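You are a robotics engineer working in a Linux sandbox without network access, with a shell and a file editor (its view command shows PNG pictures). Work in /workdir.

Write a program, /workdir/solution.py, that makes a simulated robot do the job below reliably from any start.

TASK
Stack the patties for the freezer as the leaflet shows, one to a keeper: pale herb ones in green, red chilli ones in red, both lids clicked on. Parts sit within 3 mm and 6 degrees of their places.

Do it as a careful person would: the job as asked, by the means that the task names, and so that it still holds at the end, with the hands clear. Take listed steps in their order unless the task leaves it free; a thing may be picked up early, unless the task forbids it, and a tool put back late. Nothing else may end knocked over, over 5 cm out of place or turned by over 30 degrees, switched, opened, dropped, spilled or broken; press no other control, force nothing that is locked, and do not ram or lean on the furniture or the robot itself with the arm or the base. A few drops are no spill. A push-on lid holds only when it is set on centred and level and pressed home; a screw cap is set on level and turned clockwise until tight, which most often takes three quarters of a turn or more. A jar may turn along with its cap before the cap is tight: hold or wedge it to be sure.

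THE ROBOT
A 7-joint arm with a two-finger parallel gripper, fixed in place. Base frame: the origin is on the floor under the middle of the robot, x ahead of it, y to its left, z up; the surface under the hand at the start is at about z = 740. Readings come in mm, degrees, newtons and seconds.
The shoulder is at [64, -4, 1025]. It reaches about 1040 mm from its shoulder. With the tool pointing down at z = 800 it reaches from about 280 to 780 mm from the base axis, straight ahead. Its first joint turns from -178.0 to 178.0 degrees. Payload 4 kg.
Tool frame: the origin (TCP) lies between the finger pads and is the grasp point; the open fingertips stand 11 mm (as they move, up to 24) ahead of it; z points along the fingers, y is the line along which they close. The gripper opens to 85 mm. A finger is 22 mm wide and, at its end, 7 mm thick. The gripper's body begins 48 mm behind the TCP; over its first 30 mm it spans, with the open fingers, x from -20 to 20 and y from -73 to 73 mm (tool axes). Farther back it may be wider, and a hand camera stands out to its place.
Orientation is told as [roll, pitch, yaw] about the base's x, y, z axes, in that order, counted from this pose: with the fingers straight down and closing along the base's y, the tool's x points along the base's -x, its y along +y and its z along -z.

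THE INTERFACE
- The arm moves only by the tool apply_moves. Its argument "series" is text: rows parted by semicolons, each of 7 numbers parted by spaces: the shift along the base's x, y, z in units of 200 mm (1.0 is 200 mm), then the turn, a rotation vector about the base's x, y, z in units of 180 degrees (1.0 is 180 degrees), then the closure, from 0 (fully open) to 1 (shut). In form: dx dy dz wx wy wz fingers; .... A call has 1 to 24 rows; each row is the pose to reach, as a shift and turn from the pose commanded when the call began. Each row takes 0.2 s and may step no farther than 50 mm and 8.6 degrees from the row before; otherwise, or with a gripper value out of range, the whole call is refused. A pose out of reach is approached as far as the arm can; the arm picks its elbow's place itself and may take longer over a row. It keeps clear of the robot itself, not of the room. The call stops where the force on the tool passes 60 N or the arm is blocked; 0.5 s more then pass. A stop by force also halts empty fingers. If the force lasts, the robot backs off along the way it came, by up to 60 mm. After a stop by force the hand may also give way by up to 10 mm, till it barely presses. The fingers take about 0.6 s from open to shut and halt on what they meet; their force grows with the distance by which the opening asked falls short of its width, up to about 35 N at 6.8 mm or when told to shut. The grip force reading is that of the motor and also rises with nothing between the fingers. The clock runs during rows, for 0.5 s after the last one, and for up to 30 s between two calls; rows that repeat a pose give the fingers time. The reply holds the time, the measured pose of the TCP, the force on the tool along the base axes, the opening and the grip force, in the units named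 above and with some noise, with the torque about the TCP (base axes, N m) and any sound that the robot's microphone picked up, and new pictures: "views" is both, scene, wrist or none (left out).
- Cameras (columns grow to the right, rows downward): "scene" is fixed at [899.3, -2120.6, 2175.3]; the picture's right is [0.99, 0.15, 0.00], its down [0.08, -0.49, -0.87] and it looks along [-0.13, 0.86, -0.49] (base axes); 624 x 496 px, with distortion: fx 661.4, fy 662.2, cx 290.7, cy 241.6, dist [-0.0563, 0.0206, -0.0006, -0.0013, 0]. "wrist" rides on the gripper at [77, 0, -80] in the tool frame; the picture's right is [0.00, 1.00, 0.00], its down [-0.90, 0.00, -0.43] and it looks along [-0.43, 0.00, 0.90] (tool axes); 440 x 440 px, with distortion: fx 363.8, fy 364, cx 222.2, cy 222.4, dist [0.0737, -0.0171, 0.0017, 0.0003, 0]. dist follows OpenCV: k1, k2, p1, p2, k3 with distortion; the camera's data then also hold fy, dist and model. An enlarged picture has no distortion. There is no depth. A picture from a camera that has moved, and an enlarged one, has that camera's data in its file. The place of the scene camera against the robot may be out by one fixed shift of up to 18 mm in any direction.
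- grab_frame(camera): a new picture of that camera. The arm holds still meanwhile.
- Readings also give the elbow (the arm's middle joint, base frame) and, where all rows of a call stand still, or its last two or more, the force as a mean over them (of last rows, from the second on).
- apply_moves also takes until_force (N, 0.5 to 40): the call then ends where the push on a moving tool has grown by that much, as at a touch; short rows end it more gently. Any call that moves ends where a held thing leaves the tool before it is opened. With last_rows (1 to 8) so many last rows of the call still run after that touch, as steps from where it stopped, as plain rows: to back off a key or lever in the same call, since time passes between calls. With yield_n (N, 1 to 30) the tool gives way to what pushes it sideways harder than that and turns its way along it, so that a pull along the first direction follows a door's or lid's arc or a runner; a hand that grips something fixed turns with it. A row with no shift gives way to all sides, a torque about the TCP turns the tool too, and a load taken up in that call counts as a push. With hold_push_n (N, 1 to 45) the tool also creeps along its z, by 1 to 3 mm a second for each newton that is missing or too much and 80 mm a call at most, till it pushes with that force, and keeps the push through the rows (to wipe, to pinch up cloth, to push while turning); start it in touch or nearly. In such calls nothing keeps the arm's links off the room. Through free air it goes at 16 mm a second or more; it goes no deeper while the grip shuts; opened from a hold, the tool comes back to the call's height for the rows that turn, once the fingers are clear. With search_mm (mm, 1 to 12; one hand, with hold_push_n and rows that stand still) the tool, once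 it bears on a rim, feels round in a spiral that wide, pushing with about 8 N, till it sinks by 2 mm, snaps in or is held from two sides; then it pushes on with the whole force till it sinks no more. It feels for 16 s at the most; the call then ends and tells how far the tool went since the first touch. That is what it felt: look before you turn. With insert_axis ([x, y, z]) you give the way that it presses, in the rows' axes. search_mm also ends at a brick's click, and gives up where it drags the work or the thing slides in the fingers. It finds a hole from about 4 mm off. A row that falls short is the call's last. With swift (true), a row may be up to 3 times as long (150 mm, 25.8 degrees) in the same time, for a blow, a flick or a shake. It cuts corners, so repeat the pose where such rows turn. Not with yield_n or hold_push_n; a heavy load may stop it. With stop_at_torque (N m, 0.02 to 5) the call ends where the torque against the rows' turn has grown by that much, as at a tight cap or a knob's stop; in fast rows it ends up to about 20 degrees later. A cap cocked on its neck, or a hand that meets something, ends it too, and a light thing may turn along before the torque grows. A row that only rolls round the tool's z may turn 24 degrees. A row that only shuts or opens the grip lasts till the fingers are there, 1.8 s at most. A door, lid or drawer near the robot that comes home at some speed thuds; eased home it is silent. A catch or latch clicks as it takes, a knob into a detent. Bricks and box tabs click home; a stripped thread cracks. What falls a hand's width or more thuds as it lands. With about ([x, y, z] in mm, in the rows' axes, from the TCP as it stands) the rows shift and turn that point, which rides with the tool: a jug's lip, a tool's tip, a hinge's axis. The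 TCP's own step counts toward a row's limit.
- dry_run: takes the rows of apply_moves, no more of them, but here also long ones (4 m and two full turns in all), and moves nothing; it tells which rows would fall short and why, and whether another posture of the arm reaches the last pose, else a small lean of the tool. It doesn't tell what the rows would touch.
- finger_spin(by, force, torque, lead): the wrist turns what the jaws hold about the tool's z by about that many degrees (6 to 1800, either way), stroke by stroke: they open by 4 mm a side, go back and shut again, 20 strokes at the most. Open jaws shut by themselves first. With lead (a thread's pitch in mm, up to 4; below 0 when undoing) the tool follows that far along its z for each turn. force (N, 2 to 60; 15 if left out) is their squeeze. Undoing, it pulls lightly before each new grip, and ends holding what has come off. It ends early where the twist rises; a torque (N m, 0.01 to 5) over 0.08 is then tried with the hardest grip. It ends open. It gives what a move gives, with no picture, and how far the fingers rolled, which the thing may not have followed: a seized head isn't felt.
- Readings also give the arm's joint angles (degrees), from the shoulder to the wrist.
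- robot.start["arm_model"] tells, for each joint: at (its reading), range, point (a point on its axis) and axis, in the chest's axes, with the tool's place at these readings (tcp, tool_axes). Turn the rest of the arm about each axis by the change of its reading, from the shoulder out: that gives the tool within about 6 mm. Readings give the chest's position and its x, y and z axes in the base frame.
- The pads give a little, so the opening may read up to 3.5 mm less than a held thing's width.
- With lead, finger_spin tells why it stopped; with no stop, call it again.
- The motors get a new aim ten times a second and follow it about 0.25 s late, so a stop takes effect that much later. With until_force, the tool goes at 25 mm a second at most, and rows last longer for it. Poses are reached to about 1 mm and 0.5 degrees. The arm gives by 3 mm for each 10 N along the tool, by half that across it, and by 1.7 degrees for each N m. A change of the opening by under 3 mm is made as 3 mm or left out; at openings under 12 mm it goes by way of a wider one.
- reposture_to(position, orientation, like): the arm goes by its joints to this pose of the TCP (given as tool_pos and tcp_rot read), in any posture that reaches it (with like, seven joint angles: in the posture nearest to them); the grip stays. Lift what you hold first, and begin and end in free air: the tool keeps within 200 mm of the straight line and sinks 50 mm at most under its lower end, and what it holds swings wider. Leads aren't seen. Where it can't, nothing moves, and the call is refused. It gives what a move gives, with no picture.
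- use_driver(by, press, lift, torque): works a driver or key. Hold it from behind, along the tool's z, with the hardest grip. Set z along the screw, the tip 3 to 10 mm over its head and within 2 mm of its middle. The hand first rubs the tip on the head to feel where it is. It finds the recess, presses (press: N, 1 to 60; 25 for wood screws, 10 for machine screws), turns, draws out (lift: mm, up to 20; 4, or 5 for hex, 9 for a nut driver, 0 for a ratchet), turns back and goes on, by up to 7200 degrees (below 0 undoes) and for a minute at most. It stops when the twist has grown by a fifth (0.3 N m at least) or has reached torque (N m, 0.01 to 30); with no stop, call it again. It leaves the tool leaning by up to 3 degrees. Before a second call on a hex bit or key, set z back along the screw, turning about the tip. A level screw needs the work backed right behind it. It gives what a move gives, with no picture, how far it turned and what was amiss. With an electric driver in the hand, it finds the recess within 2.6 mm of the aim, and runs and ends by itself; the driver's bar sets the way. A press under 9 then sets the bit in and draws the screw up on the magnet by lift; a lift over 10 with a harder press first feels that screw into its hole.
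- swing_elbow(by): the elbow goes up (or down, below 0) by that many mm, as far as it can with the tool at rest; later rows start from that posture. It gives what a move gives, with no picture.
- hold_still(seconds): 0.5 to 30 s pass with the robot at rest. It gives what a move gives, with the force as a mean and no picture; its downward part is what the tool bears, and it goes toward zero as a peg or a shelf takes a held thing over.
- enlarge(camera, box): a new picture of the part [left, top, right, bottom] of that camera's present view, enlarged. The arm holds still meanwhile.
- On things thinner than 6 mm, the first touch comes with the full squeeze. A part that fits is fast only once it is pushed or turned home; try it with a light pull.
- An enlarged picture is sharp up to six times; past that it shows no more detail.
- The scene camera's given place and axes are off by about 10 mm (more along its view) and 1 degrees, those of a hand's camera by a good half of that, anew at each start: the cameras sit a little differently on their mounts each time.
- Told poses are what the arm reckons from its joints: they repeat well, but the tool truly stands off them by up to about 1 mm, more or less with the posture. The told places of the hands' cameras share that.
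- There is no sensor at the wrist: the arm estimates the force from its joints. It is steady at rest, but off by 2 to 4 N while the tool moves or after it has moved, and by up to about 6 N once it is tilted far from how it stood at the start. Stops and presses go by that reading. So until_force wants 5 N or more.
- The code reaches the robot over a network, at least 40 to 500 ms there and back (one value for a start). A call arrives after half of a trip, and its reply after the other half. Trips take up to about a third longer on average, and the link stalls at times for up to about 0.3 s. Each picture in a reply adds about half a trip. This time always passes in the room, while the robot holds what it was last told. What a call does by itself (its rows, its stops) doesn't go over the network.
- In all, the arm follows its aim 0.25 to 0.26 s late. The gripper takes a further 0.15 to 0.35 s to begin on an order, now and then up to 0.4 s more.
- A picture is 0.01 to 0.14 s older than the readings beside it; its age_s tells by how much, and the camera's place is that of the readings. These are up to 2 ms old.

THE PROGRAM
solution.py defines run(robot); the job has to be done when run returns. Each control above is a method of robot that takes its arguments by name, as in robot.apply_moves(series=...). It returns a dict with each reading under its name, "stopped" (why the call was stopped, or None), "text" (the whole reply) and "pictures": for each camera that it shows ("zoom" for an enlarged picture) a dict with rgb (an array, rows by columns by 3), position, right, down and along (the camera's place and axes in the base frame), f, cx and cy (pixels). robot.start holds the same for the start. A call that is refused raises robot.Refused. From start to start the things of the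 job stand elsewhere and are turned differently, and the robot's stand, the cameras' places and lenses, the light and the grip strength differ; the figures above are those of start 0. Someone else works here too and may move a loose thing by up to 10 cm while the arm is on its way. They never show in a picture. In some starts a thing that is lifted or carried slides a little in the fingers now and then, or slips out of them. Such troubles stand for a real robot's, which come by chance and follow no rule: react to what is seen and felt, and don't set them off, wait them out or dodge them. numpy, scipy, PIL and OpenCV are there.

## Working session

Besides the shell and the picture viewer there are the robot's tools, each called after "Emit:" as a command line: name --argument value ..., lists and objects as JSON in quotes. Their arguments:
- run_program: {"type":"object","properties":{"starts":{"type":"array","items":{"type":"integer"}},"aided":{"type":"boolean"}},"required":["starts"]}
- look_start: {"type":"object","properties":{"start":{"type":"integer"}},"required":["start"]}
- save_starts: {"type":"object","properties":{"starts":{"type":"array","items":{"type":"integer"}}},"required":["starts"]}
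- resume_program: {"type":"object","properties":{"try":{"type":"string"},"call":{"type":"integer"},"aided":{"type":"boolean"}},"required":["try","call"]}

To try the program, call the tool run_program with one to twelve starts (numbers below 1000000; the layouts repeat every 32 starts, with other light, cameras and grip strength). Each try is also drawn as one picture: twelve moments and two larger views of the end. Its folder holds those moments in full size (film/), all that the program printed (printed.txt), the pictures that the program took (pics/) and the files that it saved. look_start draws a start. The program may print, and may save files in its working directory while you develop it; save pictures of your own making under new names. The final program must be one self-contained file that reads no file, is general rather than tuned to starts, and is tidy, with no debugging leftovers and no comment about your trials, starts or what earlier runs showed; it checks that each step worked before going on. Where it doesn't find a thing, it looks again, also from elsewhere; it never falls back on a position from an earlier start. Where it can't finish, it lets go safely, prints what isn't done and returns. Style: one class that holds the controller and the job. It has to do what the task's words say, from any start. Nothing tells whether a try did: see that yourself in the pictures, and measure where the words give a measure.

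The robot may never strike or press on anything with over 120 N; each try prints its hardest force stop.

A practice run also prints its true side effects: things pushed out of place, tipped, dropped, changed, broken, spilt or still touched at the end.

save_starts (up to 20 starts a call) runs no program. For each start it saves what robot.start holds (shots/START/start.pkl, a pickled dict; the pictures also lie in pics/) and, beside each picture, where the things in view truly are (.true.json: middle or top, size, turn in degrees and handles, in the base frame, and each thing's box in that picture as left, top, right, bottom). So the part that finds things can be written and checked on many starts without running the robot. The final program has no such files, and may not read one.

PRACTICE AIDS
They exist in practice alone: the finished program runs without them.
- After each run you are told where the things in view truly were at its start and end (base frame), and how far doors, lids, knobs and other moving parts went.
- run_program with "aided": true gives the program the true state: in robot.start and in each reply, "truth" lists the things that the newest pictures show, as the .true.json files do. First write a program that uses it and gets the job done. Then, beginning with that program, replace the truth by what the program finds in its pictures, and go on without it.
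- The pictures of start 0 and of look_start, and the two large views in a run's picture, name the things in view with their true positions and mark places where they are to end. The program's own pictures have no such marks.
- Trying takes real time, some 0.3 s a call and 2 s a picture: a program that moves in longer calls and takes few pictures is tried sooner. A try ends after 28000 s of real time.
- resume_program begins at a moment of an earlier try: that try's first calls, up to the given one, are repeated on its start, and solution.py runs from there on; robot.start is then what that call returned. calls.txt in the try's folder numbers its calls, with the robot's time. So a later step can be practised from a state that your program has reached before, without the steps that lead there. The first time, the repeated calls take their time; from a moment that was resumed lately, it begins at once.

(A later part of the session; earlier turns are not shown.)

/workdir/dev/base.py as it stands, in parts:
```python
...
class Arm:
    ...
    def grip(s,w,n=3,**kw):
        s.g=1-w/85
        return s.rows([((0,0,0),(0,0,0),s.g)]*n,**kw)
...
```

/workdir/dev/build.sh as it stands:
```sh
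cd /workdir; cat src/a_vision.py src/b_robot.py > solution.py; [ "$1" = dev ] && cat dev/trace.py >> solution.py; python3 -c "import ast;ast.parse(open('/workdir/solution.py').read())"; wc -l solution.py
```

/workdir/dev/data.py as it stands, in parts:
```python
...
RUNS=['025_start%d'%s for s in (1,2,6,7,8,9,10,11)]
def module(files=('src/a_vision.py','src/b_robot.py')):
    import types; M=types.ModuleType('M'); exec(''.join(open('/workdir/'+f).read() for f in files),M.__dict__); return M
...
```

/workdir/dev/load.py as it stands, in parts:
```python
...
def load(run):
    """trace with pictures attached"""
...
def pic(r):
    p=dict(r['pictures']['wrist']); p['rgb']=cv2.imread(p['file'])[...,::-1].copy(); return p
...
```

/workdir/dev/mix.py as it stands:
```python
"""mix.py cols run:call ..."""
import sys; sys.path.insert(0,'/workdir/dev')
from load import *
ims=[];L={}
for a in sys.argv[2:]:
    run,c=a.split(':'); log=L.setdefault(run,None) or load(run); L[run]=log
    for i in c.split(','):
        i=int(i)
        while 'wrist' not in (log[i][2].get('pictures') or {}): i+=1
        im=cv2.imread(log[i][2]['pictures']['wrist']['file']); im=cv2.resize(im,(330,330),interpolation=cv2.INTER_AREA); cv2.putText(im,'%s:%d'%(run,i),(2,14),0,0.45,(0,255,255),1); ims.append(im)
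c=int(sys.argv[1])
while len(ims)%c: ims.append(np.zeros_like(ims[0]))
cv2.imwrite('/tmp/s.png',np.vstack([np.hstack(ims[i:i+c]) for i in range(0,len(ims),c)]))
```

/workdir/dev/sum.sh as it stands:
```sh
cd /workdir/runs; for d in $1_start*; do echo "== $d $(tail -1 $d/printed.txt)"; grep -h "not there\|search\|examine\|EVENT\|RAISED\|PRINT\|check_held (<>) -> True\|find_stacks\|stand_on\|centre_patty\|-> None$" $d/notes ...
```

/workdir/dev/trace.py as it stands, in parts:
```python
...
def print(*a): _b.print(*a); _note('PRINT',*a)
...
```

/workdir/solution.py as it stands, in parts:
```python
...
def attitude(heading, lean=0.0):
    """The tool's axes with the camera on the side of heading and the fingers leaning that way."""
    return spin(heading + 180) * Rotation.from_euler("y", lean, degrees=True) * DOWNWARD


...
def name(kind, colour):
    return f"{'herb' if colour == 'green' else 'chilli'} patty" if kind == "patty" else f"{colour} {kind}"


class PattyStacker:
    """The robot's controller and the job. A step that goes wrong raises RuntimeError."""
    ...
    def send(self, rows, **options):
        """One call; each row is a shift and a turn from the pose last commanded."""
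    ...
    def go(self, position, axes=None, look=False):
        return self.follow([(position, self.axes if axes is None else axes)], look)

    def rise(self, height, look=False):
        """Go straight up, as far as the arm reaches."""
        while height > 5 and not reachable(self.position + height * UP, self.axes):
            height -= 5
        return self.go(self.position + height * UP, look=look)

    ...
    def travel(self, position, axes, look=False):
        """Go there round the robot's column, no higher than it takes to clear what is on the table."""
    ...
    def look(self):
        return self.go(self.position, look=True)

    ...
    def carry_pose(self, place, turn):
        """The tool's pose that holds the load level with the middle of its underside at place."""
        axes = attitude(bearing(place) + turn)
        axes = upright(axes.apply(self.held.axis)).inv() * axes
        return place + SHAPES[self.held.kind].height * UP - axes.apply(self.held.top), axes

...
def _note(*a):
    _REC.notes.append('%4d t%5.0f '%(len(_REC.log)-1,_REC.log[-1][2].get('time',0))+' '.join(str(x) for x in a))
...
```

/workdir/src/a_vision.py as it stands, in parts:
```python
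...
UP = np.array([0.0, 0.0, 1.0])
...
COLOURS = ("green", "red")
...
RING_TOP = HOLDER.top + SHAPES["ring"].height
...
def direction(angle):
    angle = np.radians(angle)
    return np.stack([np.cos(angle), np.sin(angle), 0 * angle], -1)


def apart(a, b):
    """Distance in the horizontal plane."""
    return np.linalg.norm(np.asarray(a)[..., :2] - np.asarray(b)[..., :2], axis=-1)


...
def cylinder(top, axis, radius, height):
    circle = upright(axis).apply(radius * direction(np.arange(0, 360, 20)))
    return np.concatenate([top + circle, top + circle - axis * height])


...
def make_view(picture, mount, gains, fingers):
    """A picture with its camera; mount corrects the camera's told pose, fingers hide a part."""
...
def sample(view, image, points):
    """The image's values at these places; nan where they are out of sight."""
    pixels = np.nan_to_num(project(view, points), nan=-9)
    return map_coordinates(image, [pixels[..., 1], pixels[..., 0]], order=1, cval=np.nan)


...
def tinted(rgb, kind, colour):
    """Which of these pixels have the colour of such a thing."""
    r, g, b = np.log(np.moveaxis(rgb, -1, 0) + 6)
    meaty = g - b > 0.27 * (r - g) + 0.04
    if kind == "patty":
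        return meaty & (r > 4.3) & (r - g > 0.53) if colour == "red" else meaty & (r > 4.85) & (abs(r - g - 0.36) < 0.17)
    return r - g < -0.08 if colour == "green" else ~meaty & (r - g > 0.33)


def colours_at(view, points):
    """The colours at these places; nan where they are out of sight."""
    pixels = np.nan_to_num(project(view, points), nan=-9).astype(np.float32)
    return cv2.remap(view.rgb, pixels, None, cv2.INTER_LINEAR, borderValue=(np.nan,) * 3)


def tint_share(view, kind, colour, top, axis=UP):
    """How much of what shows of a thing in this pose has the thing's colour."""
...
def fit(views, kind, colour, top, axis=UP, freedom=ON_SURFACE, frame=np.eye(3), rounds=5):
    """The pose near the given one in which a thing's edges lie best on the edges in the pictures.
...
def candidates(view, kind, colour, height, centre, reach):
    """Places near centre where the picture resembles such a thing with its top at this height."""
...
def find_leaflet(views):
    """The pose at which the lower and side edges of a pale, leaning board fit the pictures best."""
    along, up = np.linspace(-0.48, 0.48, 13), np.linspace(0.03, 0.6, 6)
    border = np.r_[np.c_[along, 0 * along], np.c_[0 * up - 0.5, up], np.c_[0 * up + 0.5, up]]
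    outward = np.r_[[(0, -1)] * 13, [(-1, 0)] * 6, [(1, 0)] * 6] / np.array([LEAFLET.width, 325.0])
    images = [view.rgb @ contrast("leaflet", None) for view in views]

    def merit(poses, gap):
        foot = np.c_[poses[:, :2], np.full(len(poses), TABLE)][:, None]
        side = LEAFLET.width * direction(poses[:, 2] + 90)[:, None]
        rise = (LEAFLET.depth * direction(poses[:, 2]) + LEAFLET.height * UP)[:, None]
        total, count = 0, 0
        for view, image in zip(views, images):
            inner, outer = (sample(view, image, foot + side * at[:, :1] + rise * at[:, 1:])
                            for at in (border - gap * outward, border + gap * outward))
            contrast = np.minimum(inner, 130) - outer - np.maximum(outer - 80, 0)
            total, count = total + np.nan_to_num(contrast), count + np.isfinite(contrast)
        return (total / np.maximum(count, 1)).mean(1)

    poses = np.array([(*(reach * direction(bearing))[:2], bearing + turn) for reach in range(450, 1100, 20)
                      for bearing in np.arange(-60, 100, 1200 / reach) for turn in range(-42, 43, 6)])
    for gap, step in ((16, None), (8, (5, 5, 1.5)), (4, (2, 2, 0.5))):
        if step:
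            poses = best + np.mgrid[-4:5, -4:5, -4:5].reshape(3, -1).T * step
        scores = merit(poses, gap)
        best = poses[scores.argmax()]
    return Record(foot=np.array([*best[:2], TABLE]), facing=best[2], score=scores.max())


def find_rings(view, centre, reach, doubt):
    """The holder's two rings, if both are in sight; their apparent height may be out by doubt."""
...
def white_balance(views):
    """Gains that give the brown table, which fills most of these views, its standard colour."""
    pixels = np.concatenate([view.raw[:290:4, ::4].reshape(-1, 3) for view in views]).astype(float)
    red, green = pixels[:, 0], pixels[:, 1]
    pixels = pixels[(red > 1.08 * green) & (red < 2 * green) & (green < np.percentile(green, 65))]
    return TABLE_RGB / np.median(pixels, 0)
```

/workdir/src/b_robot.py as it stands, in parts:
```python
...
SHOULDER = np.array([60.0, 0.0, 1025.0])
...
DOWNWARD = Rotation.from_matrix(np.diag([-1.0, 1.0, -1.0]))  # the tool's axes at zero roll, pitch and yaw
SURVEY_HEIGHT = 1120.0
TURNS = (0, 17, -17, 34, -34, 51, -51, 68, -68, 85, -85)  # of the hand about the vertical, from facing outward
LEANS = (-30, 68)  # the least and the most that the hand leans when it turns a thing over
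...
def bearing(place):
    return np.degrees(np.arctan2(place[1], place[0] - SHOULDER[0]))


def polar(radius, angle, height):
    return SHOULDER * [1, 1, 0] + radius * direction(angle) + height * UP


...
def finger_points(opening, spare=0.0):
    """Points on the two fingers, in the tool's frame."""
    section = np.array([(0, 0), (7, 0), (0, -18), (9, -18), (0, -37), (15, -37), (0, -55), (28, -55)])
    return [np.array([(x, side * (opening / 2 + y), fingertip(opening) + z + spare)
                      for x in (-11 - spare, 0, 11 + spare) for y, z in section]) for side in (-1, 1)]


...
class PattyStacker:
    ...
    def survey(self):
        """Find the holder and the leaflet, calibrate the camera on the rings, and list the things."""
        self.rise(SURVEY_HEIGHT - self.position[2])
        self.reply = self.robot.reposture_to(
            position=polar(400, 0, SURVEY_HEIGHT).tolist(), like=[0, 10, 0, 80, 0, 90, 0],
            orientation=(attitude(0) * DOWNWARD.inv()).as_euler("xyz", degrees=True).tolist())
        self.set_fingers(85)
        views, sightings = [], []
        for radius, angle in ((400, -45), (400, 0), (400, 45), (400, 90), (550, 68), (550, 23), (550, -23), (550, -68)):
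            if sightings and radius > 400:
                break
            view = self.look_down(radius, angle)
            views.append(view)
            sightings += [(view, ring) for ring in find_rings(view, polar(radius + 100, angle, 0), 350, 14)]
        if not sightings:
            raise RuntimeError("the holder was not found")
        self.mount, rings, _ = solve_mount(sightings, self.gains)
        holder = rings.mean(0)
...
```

Emit:
run_program --starts '[11,12,13,14,15,34,35,42]' --aided true

```text
start 11: the program ran to its end; ended at 600 s after 267 calls; force stops 0; side effects: none; picture: runs/028_start11/film.png
truly, at the start (base frame, mm): keeper holder middle [565.0, 304.0, 749.0], turned -44.0 degrees; green keeper middle [350.0, 326.0, 758.0], turned -84.0 degrees; herb patty middle [242.0, 644.0, 749.0], turned 35.0 degrees; green keeper middle [285.0, 423.0, 758.0], turned 141.0 degrees; herb patty middle [318.0, 687.0, 749.0], turned -49.0 degrees; green keeper middle [233.0, 513.0, 758.0], turned 130.0 degrees; herb patty middle [117.0, 544.0, 749.0], turned 155.0 degrees; red keeper middle [733.0, -56.0, 758.0], turned -110.0 degrees; chilli patty middle [600.0, 429.0, 749.0], turned -150.0 degrees; red keeper middle [671.0, 41.0, 758.0], turned 38.0 degrees; chilli patty middle [878.0, 279.0, 749.0], turned -172.0 degrees; red keeper middle [929.0, 70.0, 758.0], turned 85.0 degrees; chilli patty middle [544.0, 123.0, 749.0], turned 162.0 degrees; green lid middle [429.0, 263.0, 752.0], turned -32.0 degrees; red lid middle [454.0, 171.0, 752.0], turned -45.0 degrees; patty plate middle [403.0, 559.0, 747.0], turned 135.0 degrees
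truly, at the end (base frame, mm): keeper holder middle [565.0, 304.0, 749.0], turned -44.0 degrees; green keeper middle [531.0, 348.0, 770.0], turned -96.0 degrees; green keeper middle [532.0, 349.0, 800.0], turned 115.0 degrees; green keeper middle [532.0, 349.0, 830.0], turned 95.0 degrees; red keeper middle [611.0, 271.0, 800.0], turned -78.0 degrees; red keeper middle [610.0, 271.0, 770.0], turned 60.0 degrees; red keeper middle [611.0, 271.0, 830.0], turned 106.0 degrees; green lid middle [532.0, 349.0, 854.0], turned 3.0 degrees; red lid middle [611.0, 271.0, 854.0], turned -42.0 degrees; patty plate middle [771.0, 191.0, 747.0], turned 135.0 degrees; leaflet middle [748.0, 587.0, 873.0], turned -58.0 degrees
Both stacks are filled and closed.

start 12: the program ran to its end; ended at 540 s after 272 calls; force stops 0; side effects: none; picture: runs/028_start12/film.png
truly, at the start (base frame, mm): keeper holder middle [552.0, 377.0, 749.0], turned -34.0 degrees; green keeper middle [332.0, 403.0, 758.0], turned 135.0 degrees; herb patty middle [127.0, 468.0, 749.0], turned -33.0 degrees; green keeper middle [220.0, 527.0, 758.0], turned -23.0 degrees; herb patty middle [304.0, 757.0, 749.0], turned -96.0 degrees; green keeper middle [244.0, 675.0, 758.0], turned 161.0 degrees; herb patty middle [349.0, 565.0, 755.0], turned -168.0 degrees; red keeper middle [510.0, 157.0, 758.0], turned -127.0 degrees; chilli patty middle [857.0, 259.0, 749.0], turned 156.0 degrees; red keeper middle [712.0, 13.0, 758.0], turned 29.0 degrees; red keeper middle [652.0, 104.0, 758.0], turned -155.0 degrees; chilli patty middle [850.0, 112.0, 749.0], turned -120.0 degrees; green lid middle [371.0, 318.0, 752.0], turned 108.0 degrees; red lid middle [459.0, 273.0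, 752.0], turned 117.0 degrees; patty plate middle [407.0, 576.0, 747.0], turned 147.0 degrees
truly, at the end (base frame, mm): keeper holder middle [552.0, 377.0, 749.0], turned -34.0 degrees; green keeper middle [511.0, 414.0, 770.0], turned 121.0 degrees; green keeper middle [511.0, 415.0, 800.0], turned -52.0 degrees; green keeper middle [511.0, 415.0, 830.0], turned 129.0 degrees; red keeper middle [603.0, 352.0, 770.0], turned -112.0 degrees; red keeper middle [603.0, 351.0, 830.0], turned 61.0 degrees; red keeper middle [603.0, 352.0, 800.0], turned -131.0 degrees; green lid middle [511.0, 415.0, 854.0], turned 104.0 degrees; red lid middle [603.0, 351.0, 854.0], turned 116.0 degrees; patty plate middle [739.0, 237.0, 747.0], turned 131.0 degrees; leaflet middle [769.0, 570.0, 873.0], turned -46.0 degrees; patty plate middle [407.0, 576.0, 747.0], turned 147.0 degrees
Both stacks are filled and closed.

start 13: the program ran to its end; ended at 567 s after 267 calls; force stops 0; side effects: none; picture: runs/028_start13/film.png
truly, at the start (base frame, mm): keeper holder middle [461.0, 60.0, 749.0], turned -94.0 degrees; green keeper middle [573.0, 102.0, 758.0], turned 79.0 degrees; herb patty middle [608.0, 467.0, 749.0], turned -165.0 degrees; green keeper middle [371.0, 322.0, 758.0], turned -59.0 degrees; herb patty middle [531.0, 292.0, 754.0], turned 39.0 degrees; green keeper middle [407.0, 472.0, 758.0], turned -81.0 degrees; herb patty middle [487.0, 504.0, 749.0], turned -77.0 degrees; red keeper middle [325.0, -106.0, 758.0], turned 69.0 degrees; chilli patty middle [292.0, -315.0, 749.0], turned 23.0 degrees; red keeper middle [621.0, 2.0, 758.0], turned 20.0 degrees; chilli patty middle [490.0, -227.0, 754.0], turned -132.0 degrees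; red keeper middle [363.0, -225.0, 758.0], turned -163.0 degrees; chilli patty middle [687.0, -292.0, 749.0], turned -147.0 degrees; green lid middle [382.0, 230.0, 752.0], turned 169.0 degrees; red lid middle [337.0, 42.0, 752.0], turned -129.0 degrees; patty plate middle [550.0, 301.0, 747.0], turned 90.0 degrees
truly, at the end (base frame, mm): keeper holder middle [461.0, 60.0, 749.0], turned -94.0 degrees; green keeper middle [473.0, 115.0, 770.0], turned 81.0 degrees; green keeper middle [473.0, 114.0, 800.0], turned -89.0 degrees; green keeper middle [472.0, 114.0, 830.0], turned -119.0 degrees; red keeper middle [465.0, 4.0, 800.0], turned 91.0 degrees; red keeper middle [465.0, 4.0, 770.0], turned 20.0 degrees; red keeper middle [466.0, 3.0, 830.0], turned -125.0 degrees; green lid middle [472.0, 114.0, 854.0], turned 150.0 degrees; red lid middle [466.0, 3.0, 854.0], turned -154.0 degrees; patty plate middle [518.0, -205.0, 747.0], turned 90.0 degrees; leaflet middle [807.0, 115.0, 873.0], turned -85.0 degrees; patty plate middle [550.0, 301.0, 747.0], turned 90.0 degrees
Both stacks are filled and closed.

start 14: the program ran to its end; ended at 540 s after 278 calls; force stops 0; side effects: none; picture: runs/028_start14/film.png
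truly, at the start (base frame, mm): keeper holder middle [551.0, 237.0, 749.0], turned -45.0 degrees; green keeper middle [334.0, 196.0, 758.0], turned -60.0 degrees; herb patty middle [416.0, 356.0, 755.0], turned -168.0 degrees; green keeper middle [288.0, 288.0, 758.0], turned -113.0 degrees; herb patty middle [591.0, 362.0, 749.0], turned -142.0 degrees; green keeper middle [168.0, 458.0, 758.0], turned 112.0 degrees; herb patty middle [367.0, 570.0, 749.0], turned 116.0 degrees; red keeper middle [703.0, 242.0, 758.0], turned -71.0 degrees; chilli patty middle [888.0, 190.0, 749.0], turned -110.0 degrees; red keeper middle [638.0, -85.0, 758.0], turned -56.0 degrees; chilli patty middle [682.0, -164.0, 749.0], turned -164.0 degrees; red keeper middle [824.0, -130.0, 758.0], turned -51.0 degrees; chilli patty middle [777.0, 76.0, 754.0], turned 108.0 degrees; green lid middle [458.0, 149.0, 752.0], turned -166.0 degrees; red lid middle [535.0, 76.0, 752.0], turned 19.0 degrees; patty plate middle [768.0, 43.0, 747.0], turned 135.0 degrees
truly, at the end (base frame, mm): keeper holder middle [551.0, 237.0, 749.0], turned -45.0 degrees; green keeper middle [518.0, 282.0, 770.0], turned -63.0 degrees; green keeper middle [519.0, 283.0, 800.0], turned -134.0 degrees; green keeper middle [519.0, 284.0, 830.0], turned 66.0 degrees; red keeper middle [595.0, 204.0, 770.0], turned -55.0 degrees; red keeper middle [596.0, 205.0, 800.0], turned -27.0 degrees; red keeper middle [596.0, 205.0, 830.0], turned -20.0 degrees; green lid middle [519.0, 284.0, 854.0], turned -155.0 degrees; red lid middle [596.0, 205.0, 854.0], turned 31.0 degrees; patty plate middle [768.0, 43.0, 747.0], turned 135.0 degrees; leaflet middle [681.0, 517.0, 873.0], turned -48.0 degrees; patty plate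 middle [413.0, 413.0, 747.0], turned 134.0 degrees
Both stacks are filled and closed.

start 15: the program ran to its end; ended at 39 s after 14 calls; force stops 0; side effects: none; picture: runs/028_start15/film.png
truly, at the start (base frame, mm): keeper holder middle [597.0, 439.0, 749.0], turned 41.0 degrees; green keeper middle [438.0, 368.0, 758.0], turned 135.0 degrees; herb patty middle [431.0, 534.0, 754.0], turned 135.0 degrees; green keeper middle [328.0, 415.0, 758.0], turned 107.0 degrees; herb patty middle [292.0, 619.0, 749.0], turned -164.0 degrees; green keeper middle [235.0, 532.0, 758.0], turned 71.0 degrees; herb patty middle [381.0, 480.0, 749.0], turned 39.0 degrees; red keeper middle [640.0, 141.0, 758.0], turned 137.0 degrees; chilli patty middle [896.0, 155.0, 754.0], turned -64.0 degrees; red keeper middle [661.0, 36.0, 758.0], turned 68.0 degrees; chilli patty middle [680.0, 328.0, 749.0], turned -97.0 degrees; red keeper middle [748.0, -18.0, 758.0], turned -158.0 degrees; chilli patty middle [550.0, 160.0, 749.0], turned 51.0 degrees; green lid middle [497.0, 296.0, 752.0], turned -47.0 degrees; red lid middle [605.0, 236.0, 752.0], turned 101.0 degrees; patty plate middle [474.0, 559.0, 747.0], turned 135.0 degrees
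truly, at the end (base frame, mm): keeper holder middle [597.0, 439.0, 749.0], turned 41.0 degrees; green keeper middle [438.0, 368.0, 758.0], turned 135.0 degrees; herb patty middle [431.0, 534.0, 754.0], turned 135.0 degrees; green keeper middle [328.0, 415.0, 758.0], turned 107.0 degrees; herb patty middle [292.0, 619.0, 749.0], turned -164.0 degrees; green keeper middle [235.0, 532.0, 758.0], turned 71.0 degrees; herb patty middle [381.0, 480.0, 749.0], turned 39.0 degrees; red keeper middle [640.0, 141.0, 758.0], turned 137.0 degrees; chilli patty middle [896.0, 155.0, 754.0], turned -64.0 degrees; red keeper middle [661.0, 36.0, 758.0], turned 68.0 degrees; chilli patty middle [680.0, 328.0, 749.0], turned -97.0 degrees; red keeper middle [748.0, -18.0, 758.0], turned -158.0 degrees; chilli patty middle [550.0, 160.0, 749.0], turned 51.0 degrees; green lid middle [497.0, 296.0, 752.0], turned -47.0 degrees; red lid middle [605.0, 236.0, 752.0], turned 101.0 degrees
Stopped: the holder was not found. Not stacked: green keeper, herb patty, green keeper, herb patty, green keeper, herb patty, green lid, red keeper, chilli patty, red keeper, chilli patty, red keeper, chilli patty, red lid.

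start 34: the program ran to its end; ended at 41 s after 14 calls; force stops 0; side effects: none; picture: runs/028_start34/film.png
truly, at the start (base frame, mm): keeper holder middle [470.0, 351.0, 749.0], turned -48.0 degrees; green keeper middle [233.0, 305.0, 758.0], turned 111.0 degrees; herb patty middle [122.0, 504.0, 749.0], turned -54.0 degrees; green keeper middle [205.0, 407.0, 758.0], turned 127.0 degrees; herb patty middle [339.0, 499.0, 754.0], turned -155.0 degrees; green keeper middle [128.0, 348.0, 758.0], turned -135.0 degrees; herb patty middle [410.0, 691.0, 749.0], turned 87.0 degrees; red keeper middle [425.0, 111.0, 758.0], turned -89.0 degrees; chilli patty middle [504.0, 164.0, 749.0], turned 46.0 degrees; red keeper middle [539.0, 19.0, 758.0], turned -9.0 degrees; chilli patty middle [798.0, 210.0, 749.0], turned 112.0 degrees; red keeper middle [634.0, -74.0, 758.0], turned -176.0 degrees; chilli patty middle [745.0, -13.0, 749.0], turned 161.0 degrees; green lid middle [393.0, 239.0, 752.0], turned -124.0 degrees; red lid middle [289.0, 184.0, 752.0], turned 154.0 degrees; patty plate middle [665.0, 156.0, 747.0], turned 135.0 degrees
truly, at the end (base frame, mm): keeper holder middle [470.0, 351.0, 749.0], turned -48.0 degrees; green keeper middle [233.0, 305.0, 758.0], turned 111.0 degrees; herb patty middle [122.0, 504.0, 749.0], turned -54.0 degrees; green keeper middle [205.0, 407.0, 758.0], turned 127.0 degrees; herb patty middle [339.0, 499.0, 754.0], turned -155.0 degrees; green keeper middle [128.0, 348.0, 758.0], turned -135.0 degrees; herb patty middle [410.0, 691.0, 749.0], turned 87.0 degrees; red keeper middle [425.0, 111.0, 758.0], turned -89.0 degrees; chilli patty middle [504.0, 164.0, 749.0], turned 46.0 degrees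; red keeper middle [539.0, 19.0, 758.0], turned -9.0 degrees; chilli patty middle [798.0, 210.0, 749.0], turned 112.0 degrees; red keeper middle [634.0, -74.0, 758.0], turned -176.0 degrees; chilli patty middle [745.0, -13.0, 749.0], turned 161.0 degrees; green lid middle [393.0, 239.0, 752.0], turned -124.0 degrees; red lid middle [289.0, 184.0, 752.0], turned 154.0 degrees
Stopped: the holder was not found. Not stacked: green keeper, herb patty, green keeper, herb patty, green keeper, herb patty, green lid, red keeper, chilli patty, red keeper, chilli patty, red keeper, chilli patty, red lid.

start 35: the program ran to its end; ended at 508 s after 267 calls; force stops 0; side effects: none; picture: runs/028_start35/film.png
truly, at the start (base frame, mm): keeper holder middle [493.0, -50.0, 749.0], turned -90.0 degrees; green keeper middle [375.0, 11.0, 758.0], turned 151.0 degrees; herb patty middle [342.0, 155.0, 749.0], turned 176.0 degrees; green keeper middle [602.0, 39.0, 758.0], turned 3.0 degrees; herb patty middle [568.0, 379.0, 749.0], turned 85.0 degrees; green keeper middle [342.0, 313.0, 758.0], turned 151.0 degrees; herb patty middle [656.0, 237.0, 749.0], turned -156.0 degrees; red keeper middle [358.0, -189.0, 758.0], turned -126.0 degrees; chilli patty middle [288.0, -413.0, 749.0], turned -170.0 degrees; red keeper middle [329.0, -291.0, 758.0], turned 94.0 degrees; chilli patty middle [597.0, -46.0, 749.0], turned -16.0 degrees; red keeper middle [382.0, -376.0, 758.0], turned 101.0 degrees; chilli patty middle [396.0, -489.0, 749.0], turned -162.0 degrees; green lid middle [328.0, -81.0, 752.0], turned 98.0 degrees; red lid middle [613.0, -165.0, 752.0], turned 172.0 degrees; patty plate middle [530.0, 210.0, 747.0], turned 90.0 degrees
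truly, at the end (base frame, mm): keeper holder middle [493.0, -50.0, 749.0], turned -90.0 degrees; green keeper middle [502.0, 6.0, 800.0], turned 150.0 degrees; green keeper middle [501.0, 5.0, 770.0], turned -17.0 degrees; green keeper middle [502.0, 6.0, 830.0], turned 104.0 degrees; red keeper middle [500.0, -104.0, 770.0], turned -108.0 degrees; red keeper middle [501.0, -104.0, 800.0], turned 128.0 degrees; red keeper middle [501.0, -104.0, 830.0], turned 137.0 degrees; green lid middle [502.0, 6.0, 854.0], turned 115.0 degrees; red lid middle [501.0, -104.0, 854.0], turned 175.0 degrees; patty plate middle [530.0, -310.0, 747.0], turned 90.0 degrees; leaflet middle [798.0, -63.0, 873.0], turned -84.0 degrees; patty plate middle [530.0, 210.0, 747.0], turned 90.0 degrees
Both stacks are filled and closed.

start 42: the program ran to its end; ended at 514 s after 256 calls; force stops 0; side effects: none; picture: runs/028_start42/film.png
truly, at the start (base frame, mm): keeper holder middle [469.0, -176.0, 749.0], turned -88.0 degrees; green keeper middle [385.0, -12.0, 758.0], turned 84.0 degrees; herb patty middle [371.0, 251.0, 749.0], turned 3.0 degrees; green keeper middle [328.0, 78.0, 758.0], turned -57.0 degrees; herb patty middle [610.0, 139.0, 756.0], turned -52.0 degrees; green keeper middle [294.0, -21.0, 758.0], turned 0.0 degrees; herb patty middle [592.0, -19.0, 749.0], turned -72.0 degrees; red keeper middle [331.0, -297.0, 758.0], turned 16.0 degrees; chilli patty middle [615.0, -125.0, 749.0], turned -93.0 degrees; red keeper middle [365.0, -398.0, 758.0], turned 73.0 degrees; chilli patty middle [468.0, -578.0, 749.0], turned 21.0 degrees; red keeper middle [365.0, -511.0, 758.0], turned -37.0 degrees; chilli patty middle [485.0, -417.0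, 754.0], turned -63.0 degrees; green lid middle [333.0, -99.0, 752.0], turned 86.0 degrees; red lid middle [320.0, -186.0, 752.0], turned -64.0 degrees; patty plate middle [553.0, 154.0, 747.0], turned 82.0 degrees
truly, at the end (base frame, mm): keeper holder middle [469.0, -176.0, 749.0], turned -88.0 degrees; green keeper middle [475.0, -122.0, 770.0], turned 70.0 degrees; green keeper middle [475.0, -123.0, 830.0], turned -90.0 degrees; green keeper middle [475.0, -122.0, 800.0], turned 23.0 degrees; red keeper middle [479.0, -231.0, 770.0], turned 34.0 degrees; red keeper middle [480.0, -232.0, 800.0], turned 95.0 degrees; red keeper middle [480.0, -233.0, 830.0], turned -7.0 degrees; green lid middle [475.0, -123.0, 854.0], turned 106.0 degrees; red lid middle [480.0, -233.0, 854.0], turned -57.0 degrees; patty plate middle [522.0, -398.0, 747.0], turned 88.0 degrees; leaflet middle [814.0, -130.0, 873.0], turned -83.0 degrees
Both stacks are filled and closed.
```

```bash
cd /workdir && sh dev/sum.sh 028; cd dev; python3 mix.py 4 028_start15:4,5,6,7,8,9 028_start34:5,6,7,8,9,10
```

```text
== 028_start11 Both stacks are filled and closed.
== 028_start12 Both stacks are filled and closed.
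 257 t  518 check_held (<>) -> True w21.2 f31.6 err [0.4, 0.5, 1.1] tilt 0/0
== 028_start13 Both stacks are filled and closed.
  17 t   74 search ('keeper', 'green') calls 1 <green keeper [370.6, 322.1, 776.0] tilt0 m1.00 s1.00> <green keeper [406.6, 472.0, 776.0] tilt0 m0.98 s1.00> <green keeper [632.4, 141.5, 776.0] tilt0 m
== 028_start14 Both stacks are filled and closed.
== 028_start15 Stopped: the holder was not found. Not stacked: green keeper, herb patty, green keeper, herb patty, green keeper, herb patty, green lid, red keeper, chilli patty, red keeper, chilli patty, red keeper, chilli patty, red lid.
  11 t   35 survey RAISED RuntimeError('the holder was not found')
  11 t   35 PRINT Stopped: the holder was not found. Not stacked: green keeper, herb patty, green keeper, herb patty, green keeper, herb patty, green lid, red keeper, chilli patty, red keeper, chilli 
== 028_start34 Stopped: the holder was not found. Not stacked: green keeper, herb patty, green keeper, herb patty, green keeper, herb patty, green lid, red keeper, chilli patty, red keeper, chilli patty, red keeper, chilli patty, red lid.
  11 t   37 survey RAISED RuntimeError('the holder was not found')
  11 t   37 PRINT Stopped: the holder was not found. Not stacked: green keeper, herb patty, green keeper, herb patty, green keeper, herb patty, green lid, red keeper, chilli patty, red keeper, chilli 
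== 028_start35 Both stacks are filled and closed.
 178 t  357 check_held (<>) -> True w59.5 f19.1 err [4.0, -1.6, 6.3] tilt 4/0
 179 t  359 check_held (<>) -> True w59.5 f18.5 err [-0.6, -1.0, 1.1] tilt 4/4
== 028_start42 Both stacks are filled and closed.
 224 t  464 check_held (<>) -> True w21.2 f40.8 err [-0.2, -1.2, 2.1] tilt 0/0
```

View /tmp/s.png

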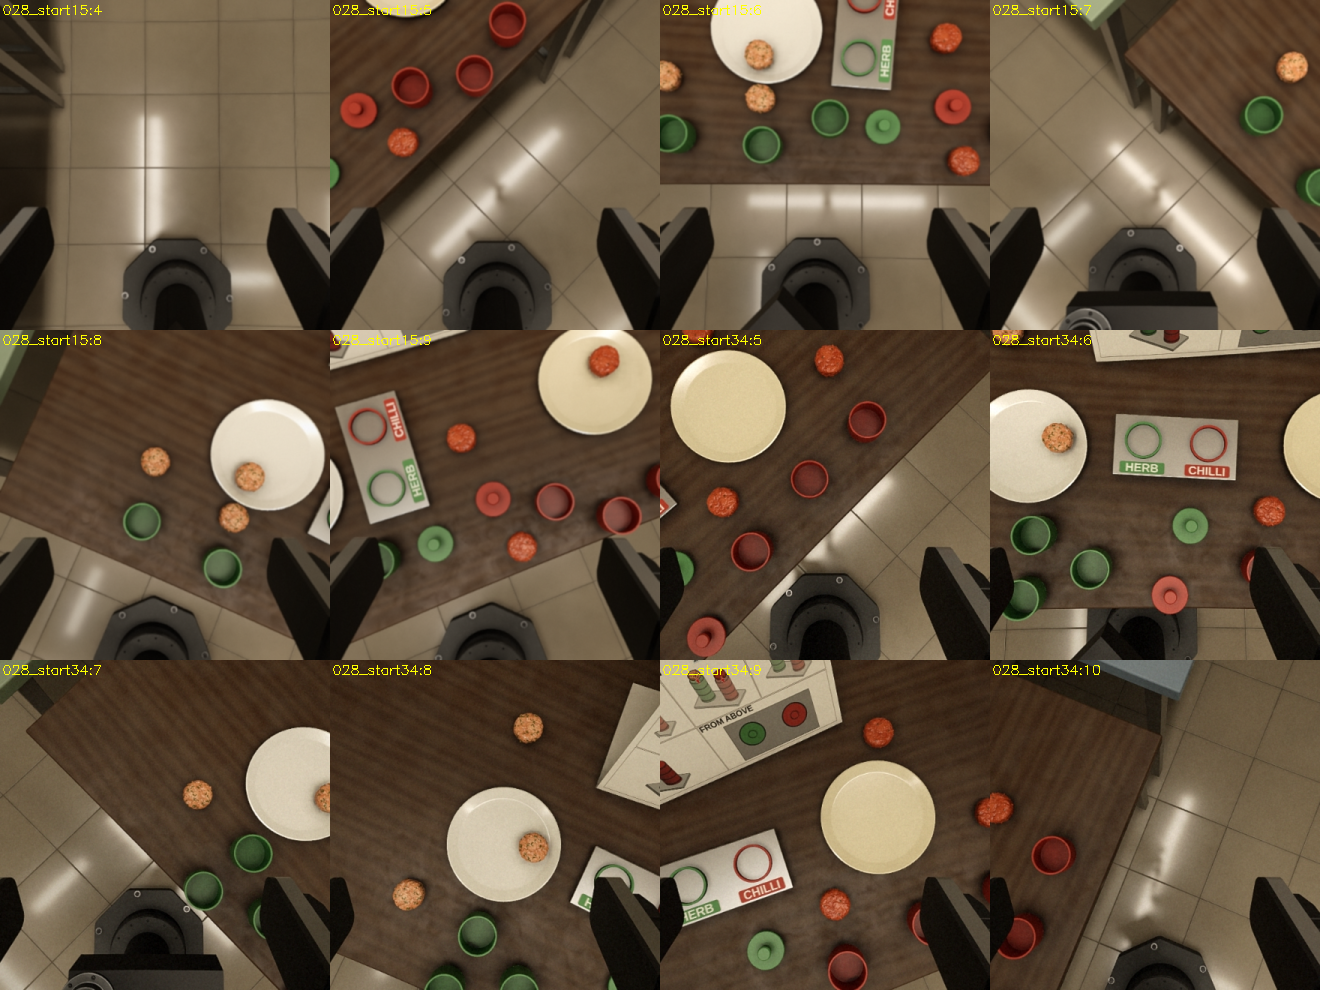

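```bash
cd /workdir/dev; cat > t20.py <<'EOF'
from data import *
import warnings; warnings.simplefilter('ignore')
M=module(); globals().update({k:v for k,v in M.__dict__.items() if not k.startswith('__')})
for run,i in (('028_start15',9),('028_start34',6)):
    log=load(run); r=log[i][2]; v=make_view(pic(r),np.zeros(6),np.ones(3),[])
    h=[t for t in r['truth'] if t['name']=='keeper holder'][0]; print(h, white_balance([v]))
    for c in COLOURS:
        for z in RING_TOP+np.array([-14,0,14]):
            for p in candidates(v,'ring',c,z,np.array(h['centre']),350)[:6]:
                if apart(p,h['centre'])<75:
                    f=fit([v],'ring',c,p,freedom=(8,8,10,0,0,0)); col=colours_at(v,f.top+28.9*direction(np.arange(0,360,15))[None])
                    print(run,c,z,f.top.round(1),'m%.2f'%f.match,'tint %.2f %.2f'%(tint_share(v,'ring',c,f.top),tint_share(v,'keeper',c,f.top)),np.nanmedian(col[0],0).round())
EOF
OMP_NUM_THREADS=1 python3 t20.py
```

```text
{'name': 'keeper holder', 'centre': [597.0, 439.0, 749.0], 'size': [210.0, 105.0, 18.0], 'yaw': 41.0, 'tilt': 0, 'foot_top_z': [740.0, 758.0]} [1.09090909 1.10714286 1.15789474]
028_start15 green 744.0 [558.9 417.5 751.8] m1.00 tint 1.00 0.00 [ 88. 112.  70.]
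028_start15 green 744.0 [603.6 384.9 743.8] m0.53 tint 0.17 0.24 [ 99. 113.  78.]
028_start15 green 758.0 [559.4 414.9 758. ] m1.00 tint 1.00 0.00 [ 86. 109.  68.]
028_start15 green 758.0 [643.  485.7 764.6] m1.00 tint 0.00 0.00 [150.  66.  50.]
028_start15 green 772.0 [559.9 412.3 766.5] m1.00 tint 1.00 0.00 [ 89. 115.  70.]
028_start15 green 772.0 [642.4 482.1 770.9] m1.00 tint 0.00 0.00 [149.  66.  49.]
028_start15 red 744.0 [632.4 440.7 743.8] m0.56 tint 0.04 0.00 [162. 138. 119.]
028_start15 red 758.0 [643.3 487.2 762. ] m1.00 tint 0.33 0.00 [149.  67.  50.]
028_start15 red 758.0 [625.8 433.  757.3] m0.51 tint 0.00 0.00 [160. 142. 121.]
028_start15 red 772.0 [642.7 483.8 767.9] m1.00 tint 0.33 0.00 [150.  66.  50.]
028_start15 red 772.0 [623.8 427.4 771.9] m0.51 tint 0.12 0.00 [160. 142. 120.]
028_start15 red 772.0 [616.6 412.8 774.2] m0.56 tint 0.00 0.00 [154. 139. 119.]
{'name': 'keeper holder', 'centre': [470.0, 351.0, 749.0], 'size': [210.0, 105.0, 18.0], 'yaw': -48.0, 'tilt': 0, 'foot_top_z': [740.0, 758.0]} [1.16666667 1.21568627 1.33333333]
028_start34 green 744.0 [437.3 410.  758.4] m0.97 tint 1.00 0.00 [ 89. 115.  68.]
028_start34 green 758.0 [436.  408.4 766.2] m1.00 tint 1.00 0.00 [ 87. 114.  66.]
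028_start34 green 772.0 [435.5 407.6 771.4] m1.00 tint 1.00 0.00 [ 89. 117.  67.]
028_start34 red 744.0 [522.2 329.  741.2] m0.78 tint 0.04 0.00 [152.  76.  59.]
028_start34 red 744.0 [461.4 340.  744.1] m0.50 tint 0.00 0.00 [171. 157. 135.]
028_start34 red 744.0 [480.5 281.6 742.7] m0.62 tint 0.00 0.00 [145.  64.  47.]
028_start34 red 744.0 [468.5 285.6 744.2] m0.61 tint 0.00 0.00 [121.  61.  43.]
028_start34 red 758.0 [510.8 326.2 765.9] m1.00 tint 0.12 0.00 [141.  61.  44.]
028_start34 red 758.0 [457.2 336.3 756. ] m0.56 tint 0.04 0.00 [172. 154. 133.]
028_start34 red 758.0 [469.6 297.6 758.5] m0.59 tint 0.00 0.00 [162.  67.  48.]
028_start34 red 758.0 [501.9 303.1 758.2] m0.60 tint 0.00 0.00 [170. 149. 128.]
028_start34 red 772.0 [508.9 325.8 773.7] m1.00 tint 0.17 0.00 [144.  61.  45.]
028_start34 red 772.0 [464.6 301.2 769.1] m0.59 tint 0.00 0.03 [167. 121. 103.]
028_start34 red 772.0 [454.9 341.7 771. ] m0.51 tint 0.00 0.00 [170. 154. 132.]
028_start34 red 772.0 [496.9 294.8 773. ] m0.57 tint 0.00 0.00 [172. 154. 132.]
```

```bash
cd /workdir/dev; python3 - <<'EOF'
import pickle,glob,json,re,numpy as np
for s in range(16):
    st=pickle.load(open('/workdir/shots/%d/start.pkl'%s,'rb')); T=[]
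    for f in glob.glob('/workdir/shots/%d/pics/*.true.json'%s):
        j=json.load(open(f)); T+=j if isinstance(j,list) else j.get('things',[])
    b=lambda p:round(np.degrees(np.arctan2(p[1],p[0]-60)))
    h=[t for t in T if t['name']=='keeper holder']; l=[t for t in T if t['name']=='leaflet']
    bs=[b(t['centre']) for t in T if t['name'].split()[-1] in('keeper','patty','lid')]
    print(s,np.round(st['tool_pos']),b(st['tool_pos']),'holder',h and (b(h[0]['centre']),round(np.hypot(h[0]['centre'][0]-60,h[0]['centre'][1]))),'leaflet',l and b(l[0]['centre']),'things',min(bs),max(bs),np.round(st['joint angles']).astype(int).tolist())
G=[]
for f in glob.glob('/workdir/runs/02[4-8]_start*/notes.txt'):
    l=[l for l in open(f) if ' survey ' in l and 'leaflet' in l]
    if l: G.append(eval(re.findall(r'\[[^\[\]]*\]',l[0])[-1]))
print(np.array(G).min(0),np.array(G).max(0))
EOF
```

```text
0 [ 410.  343. 1011.] 44 holder (31, 631) leaflet [] things -9 73 [43, 26, -2, 79, 1, 75, 135]
1 [197. 481. 982.] 74 holder (32, 554) leaflet [] things -7 80 [76, 29, 3, 80, -2, 71, 107]
2 [ 342.  308. 1080.] 48 holder (41, 540) leaflet [] things -1 83 [45, 15, -3, 83, 1, 82, 132]
3 [ 453.  199. 1010.] 27 holder (-7, 436) leaflet [] things -49 48 [3, 24, -35, 88, 14, 73, 140]
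4 [357. 235. 993.] 38 holder (24, 581) leaflet [] things -9 72 [23, 14, -19, 102, 5, 65, 137]
5 [ 336.  314. 1042.] 49 holder (28, 641) leaflet [] things -6 68 [47, 16, -2, 89, 1, 76, 131]
6 [ 146.  394. 1060.] 78 holder (33, 602) leaflet [] things -9 72 [78, 13, 0, 89, 0, 78, 103]
7 [ 538.  -11. 1030.] -1 holder (24, 588) leaflet [] things -12 53 [-37, 40, -69, 77, 36, 87, 151]
8 [ 473.   -3. 1081.] 0 holder (28, 606) leaflet [] things -10 71 [52, 35, 93, 86, -35, 95, -142]
9 [  74.  454. 1012.] 88 holder (41, 528) leaflet [] things -1 86 [86, 22, -3, 86, 1, 72, 91]
10 [ 524. -144.  995.] -17 holder (-23, 446) leaflet -10 things -55 39 [10, 30, 44, 83, -21, 75, -144]
11 [ 450.  305. 1060.] 38 holder (31, 589) leaflet [] things -5 84 [34, 26, -5, 70, 2, 84, 140]
12 [ 111.  446. 1045.] 83 holder (37, 620) leaflet [] things 1 82 [83, 20, 0, 82, 0, 78, 97]
13 [ 416.  251. 1084.] 35 holder (9, 405) leaflet [] things -54 54 [27, 18, -12, 79, 4, 84, 142]
14 [ 459.   -4. 1017.] -1 holder (26, 545) leaflet [] things -15 77 [126, -43, 86, 97, 43, 87, 137]
15 [ 380.  262. 1068.] 39 holder (39, 694) leaflet [] things -1 72 [28, 15, -15, 85, 4, 80, 137]
[1. 1. 1.] [1.6 1.7 1.9]
```

```bash
cd /workdir && python3 - <<'EOF'
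a=open('src/a_vision.py').read(); b=open('src/b_robot.py').read()
def sub(s,x,y):
    assert s.count(x)==1,(s.count(x),x); return s.replace(x,y)
a=sub(a,'''    return r - g < -0.08 if colour == "green" else ~meaty & (r - g > 0.33)
''','''    if colour == "green":
        return r - g < -0.08
    return r - g > 0.42 if kind == "ring" else ~meaty & (r - g > 0.33)
''')
a=sub(a,'for bearing in np.arange(-60, 100, 1200 / reach)','for bearing in np.arange(-90, 100, 1200 / reach)')
b=sub(b,'''        for radius, angle in ((400, -45), (400, 0), (400, 45), (400, 90), (550, 68), (550, 23), (550, -23), (550, -68)):
''','''        for radius, angle in STATIONS:
''')
b=sub(b,'''TURNS = (0,''','''STATIONS = ([(400, angle) for angle in range(-45, 91, 45)] + [(540, angle) for angle in range(66, -90, -22)]
            + [(670, angle) for angle in range(-77, 100, 22)])  # radius and bearing, to look for the holder from
TURNS = (0,''')
open('src/a_vision.py','w').write(a); open('src/b_robot.py','w').write(b)
EOF
cd dev; cat > t21.py <<'EOF'
# find_rings on raw (unbalanced) pictures of all saved starts and surveys
from data import *
import warnings,json; warnings.simplefilter('ignore')
from multiprocessing import Pool
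M=module(); globals().update({k:v for k,v in M.__dict__.items() if not k.startswith('__')})
def job(run):
    log=load(run); out=[]
    for i in range(4,12):
        r=log[i][2]
        if 'wrist' not in (r.get('pictures') or {}) or abs(r['tool_pos'][2]-1120)>3: continue
        P=np.array(r['tool_pos']); A=Rotation.from_euler('xyz',r['tcp_rot'],degrees=True)*DOWNWARD
        v=make_view(pic(r),np.zeros(6),np.ones(3),[P+A.apply(f) for f in finger_points(r['grip_width'],1)])
        h=[t for t in r['truth'] if t['name']=='keeper holder']
        g=find_rings(v,polar(apart(P,SHOULDER)+100,bearing(P),0),350,14)
        vis=0
        if h:
            c=np.array(h[0]['centre']); d=direction(h[0]['yaw']); 
            vis=min(np.isfinite(sample(v,v.rgb[...,0],cylinder(c+s*55*d+6.5*direction(h[0]['yaw']+90)+9*UP,UP,31,0))).mean() for s in (-1,1))
        if g or vis>0.7: out.append((i,round(vis,2),round(apart((g[0].top+g[1].top)/2,c)) if g else None))
    print(run,[(a,float(b),c) for a,b,c in out],flush=True)
Pool(2).map(job,[d[14:] for a in sys.argv[1:] for d in glob.glob('/workdir/runs/%s_start*'%a)])
EOF
OMP_NUM_THREADS=1 python3 t21.py 026 027 028
```

```text
026_start0 [(6, 1.0, 3), (9, 1.0, 2)]
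026_start2 [(6, 1.0, 9), (9, 1.0, None)]
026_start3 [(5, 1.0, 7), (9, 0.67, 9)]
027_start3 [(5, 1.0, 7), (9, 0.72, 8)]
027_start10 [(5, 1.0, 6)]
026_start1 [(6, 1.0, 8), (9, 1.0, 3)]
027_start6 [(6, 1.0, 5), (9, 1.0, 6)]
027_start7 [(6, 0.67, 12), (9, 1.0, 12)]
027_start4 [(5, 0.56, 13), (6, 0.61, 15), (9, 1.0, 15)]
027_start9 [(6, 1.0, 15), (9, 1.0, None)]
027_start8 [(6, 1.0, 11), (9, 1.0, 9)]
027_start5 [(6, 1.0, 12), (9, 1.0, 14)]
028_start14 [(6, 1.0, 8), (9, 1.0, None)]
028_start11 [(6, 1.0, 9), (9, 1.0, None)]
028_start42 [(4, 0.61, 8), (5, 1.0, 5)]
028_start12 [(6, 1.0, 3), (9, 1.0, 3)]
028_start15 [(9, 1.0, 12)]
028_start35 [(5, 1.0, 9), (9, 0.83, 10)]
028_start34 [(6, 1.0, 17)]
028_start13 [(5, 1.0, 7)]
```

```bash
cd /workdir/dev; cat > t20.py <<'EOF'
from data import *
import warnings; warnings.simplefilter('ignore')
M=module(); globals().update({k:v for k,v in M.__dict__.items() if not k.startswith('__')})
for run,i in (('026_start2',9),('027_start9',9),('028_start14',9),('028_start11',9)):
    log=load(run); r=log[i][2]; v=make_view(pic(r),np.zeros(6),np.ones(3),[]); P=np.array(r['tool_pos'])
    h=[t for t in r['truth'] if t['name']=='keeper holder'][0]; c0=np.array(h['centre'])
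    R=[c0+s*55*direction(h['yaw'])+6.5*direction(h['yaw']+90) for s in (-1,1)]
    for c,rr in zip(COLOURS,R):
        for z in RING_TOP+np.array([-14,0,14]):
            for n,p in enumerate(candidates(v,'ring',c,z,polar(720,bearing(P),0),350)):
                if apart(p,rr)<25:
                    f=fit([v],'ring',c,p,freedom=(8,8,10,0,0,0)); col=colours_at(v,f.top+28.9*direction(np.arange(0,360,15))[None])
                    print(run,c,z,n,f.top.round(1),'m%.2f'%f.match,'tint %.2f %.2f'%(tint_share(v,'ring',c,f.top),tint_share(v,'keeper',c,f.top)),np.nanmedian(col[0],0).round())
EOF
OMP_NUM_THREADS=1 python3 t20.py
```

```text
026_start2 green 744.0 0 [437.6 394.6 755.2] m1.00 tint 1.00 0.00 [136. 163. 132.]
026_start2 green 758.0 0 [438.9 394.8 761.1] m1.00 tint 1.00 0.00 [135. 163. 132.]
026_start2 green 772.0 0 [439.1 394.9 762.1] m1.00 tint 1.00 0.00 [135. 162. 131.]
026_start2 green 772.0 4 [420.6 379.5 772.6] m0.44 tint 0.25 0.18 [238. 244. 237.]
026_start2 red 744.0 0 [513.3 313.2 757. ] m1.00 tint 0.25 0.00 [178. 119. 115.]
026_start2 red 758.0 0 [513.4 313.4 758.1] m1.00 tint 0.25 0.00 [178. 118. 114.]
026_start2 red 772.0 0 [513.6 314.  760.9] m1.00 tint 0.29 0.00 [176. 117. 113.]
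027_start9 green 744.0 0 [431.6 383.8 748.1] m1.00 tint 0.88 0.00 [110. 123.  93.]
027_start9 green 758.0 2 [431.9 383.9 749.5] m1.00 tint 0.88 0.00 [110. 123.  92.]
027_start9 green 772.0 2 [433.6 384.4 756.7] m1.00 tint 0.88 0.00 [108. 124.  92.]
027_start9 red 744.0 0 [511.8 308.4 750.8] m1.00 tint 0.46 0.00 [144.  92.  82.]
027_start9 red 758.0 0 [511.9 308.5 751.8] m1.00 tint 0.54 0.00 [144.  92.  82.]
027_start9 red 772.0 0 [512.3 309.6 756.8] m1.00 tint 0.38 0.00 [143.  94.  83.]
028_start14 green 744.0 0 [510.6 288.7 754.7] m1.00 tint 0.92 0.00 [127. 146. 109.]
028_start14 green 758.0 0 [511.4 288.6 758. ] m1.00 tint 0.92 0.00 [127. 146. 109.]
028_start14 green 772.0 0 [512.2 288.7 761.3] m1.00 tint 0.92 0.00 [126. 145. 108.]
028_start14 red 744.0 0 [587.9 209.  751.7] m1.00 tint 0.25 0.00 [176. 118. 107.]
028_start14 red 758.0 0 [588.5 209.9 757.8] m1.00 tint 0.38 0.00 [176. 117. 106.]
028_start14 red 772.0 1 [588.6 210.2 759.4] m1.00 tint 0.29 0.00 [175. 117. 105.]
028_start11 green 744.0 0 [530.4 339.7 755. ] m1.00 tint 1.00 0.00 [114. 136. 101.]
028_start11 green 758.0 0 [530.9 339.6 757.6] m1.00 tint 1.00 0.00 [114. 135. 101.]
028_start11 green 772.0 0 [531.3 339.6 759.9] m1.00 tint 1.00 0.00 [115. 135. 102.]
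028_start11 red 744.0 0 [609.4 262.1 756.3] m1.00 tint 0.08 0.00 [159. 105.  97.]
028_start11 red 758.0 0 [609.4 262.5 759. ] m1.00 tint 0.08 0.00 [160. 104.  95.]
028_start11 red 772.0 0 [609.5 262.8 761. ] m1.00 tint 0.12 0.00 [160. 104.  95.]
```

```bash
cd /workdir && sed -i 's/return r - g > 0.42 if kind == "ring"/return r - g > 0.25 if kind == "ring"/' src/a_vision.py && cd dev && OMP_NUM_THREADS=1 python3 t21.py 026 027 028 | grep None; cd ..; cat >> dev/drops.py <<'EOF'

# ---- development: drop things on purpose to exercise the recovery
import os as _os
_PLAN = PLAN_PLACEHOLDER
_lu = PattyStacker.line_up
def _lu2(self):
    h = self.held; key = (h.colour, self.done[h.colour])
    plan = _PLAN.pop(key, None)
    if plan:
        mode, args = plan[0], plan[1:]
        rim = self.stacks[h.colour]
        if mode == 'rim':      # over the stack, off centre
            off, ang, up = args
            self.travel(*self.carry_pose(rim + off * direction(bearing(rim) + ang) + up * UP, 0))
        elif mode == 'table':  # leaning, from some height where it was picked
            lean, up = args
            self.rise(up)
            axes = attitude(bearing(self.position), lean)
            self.go(self.position, axes)
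        self.opening = min(self.held.grip.width + 14, 85); self.held = None
        self.send([(np.zeros(3), np.zeros(3))] * 4)
        r = self.look()
        _note('DROPPED', key, plan, [(t['name'], t['centre'], t['tilt']) for t in self.reply['truth'] if t['name'] == name(h.kind, h.colour) and (t['tilt'] or apart(t['centre'], self.position) < 90)])
        raise RuntimeError('it slipped out of the fingers')
    return _lu(self)
PattyStacker.line_up = _lu2
EOF
cat > dev/mkdrop.sh <<'EOF'
cd /workdir; sh dev/build.sh dev; sed "s/PLAN_PLACEHOLDER/$1/" dev/drops.py >> solution.py
EOF
sh dev/mkdrop.sh "{('green',0):('rim',20,90,12),('red',0):('table',45,30),('green',1):('rim',14,0,15),('red',1):('table',40,40),('red',2):('rim',25,180,12),('green',3):('rim',25,90,15),('green',6):('table',50,40),('red',6):('rim',15,90,10)}"; tail -25 solution.py | head -5
```

```text
1250 solution.py
# ---- development: drop things on purpose to exercise the recovery
import os as _os
_PLAN = {('green',0):('rim',20,90,12),('red',0):('table',45,30),('green',1):('rim',14,0,15),('red',1):('table',40,40),('red',2):('rim',25,180,12),('green',3):('rim',25,90,15),('green',6):('table',50,40),('red',6):('rim',15,90,10)}
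_lu = PattyStacker.line_up
def _lu2(self):
```

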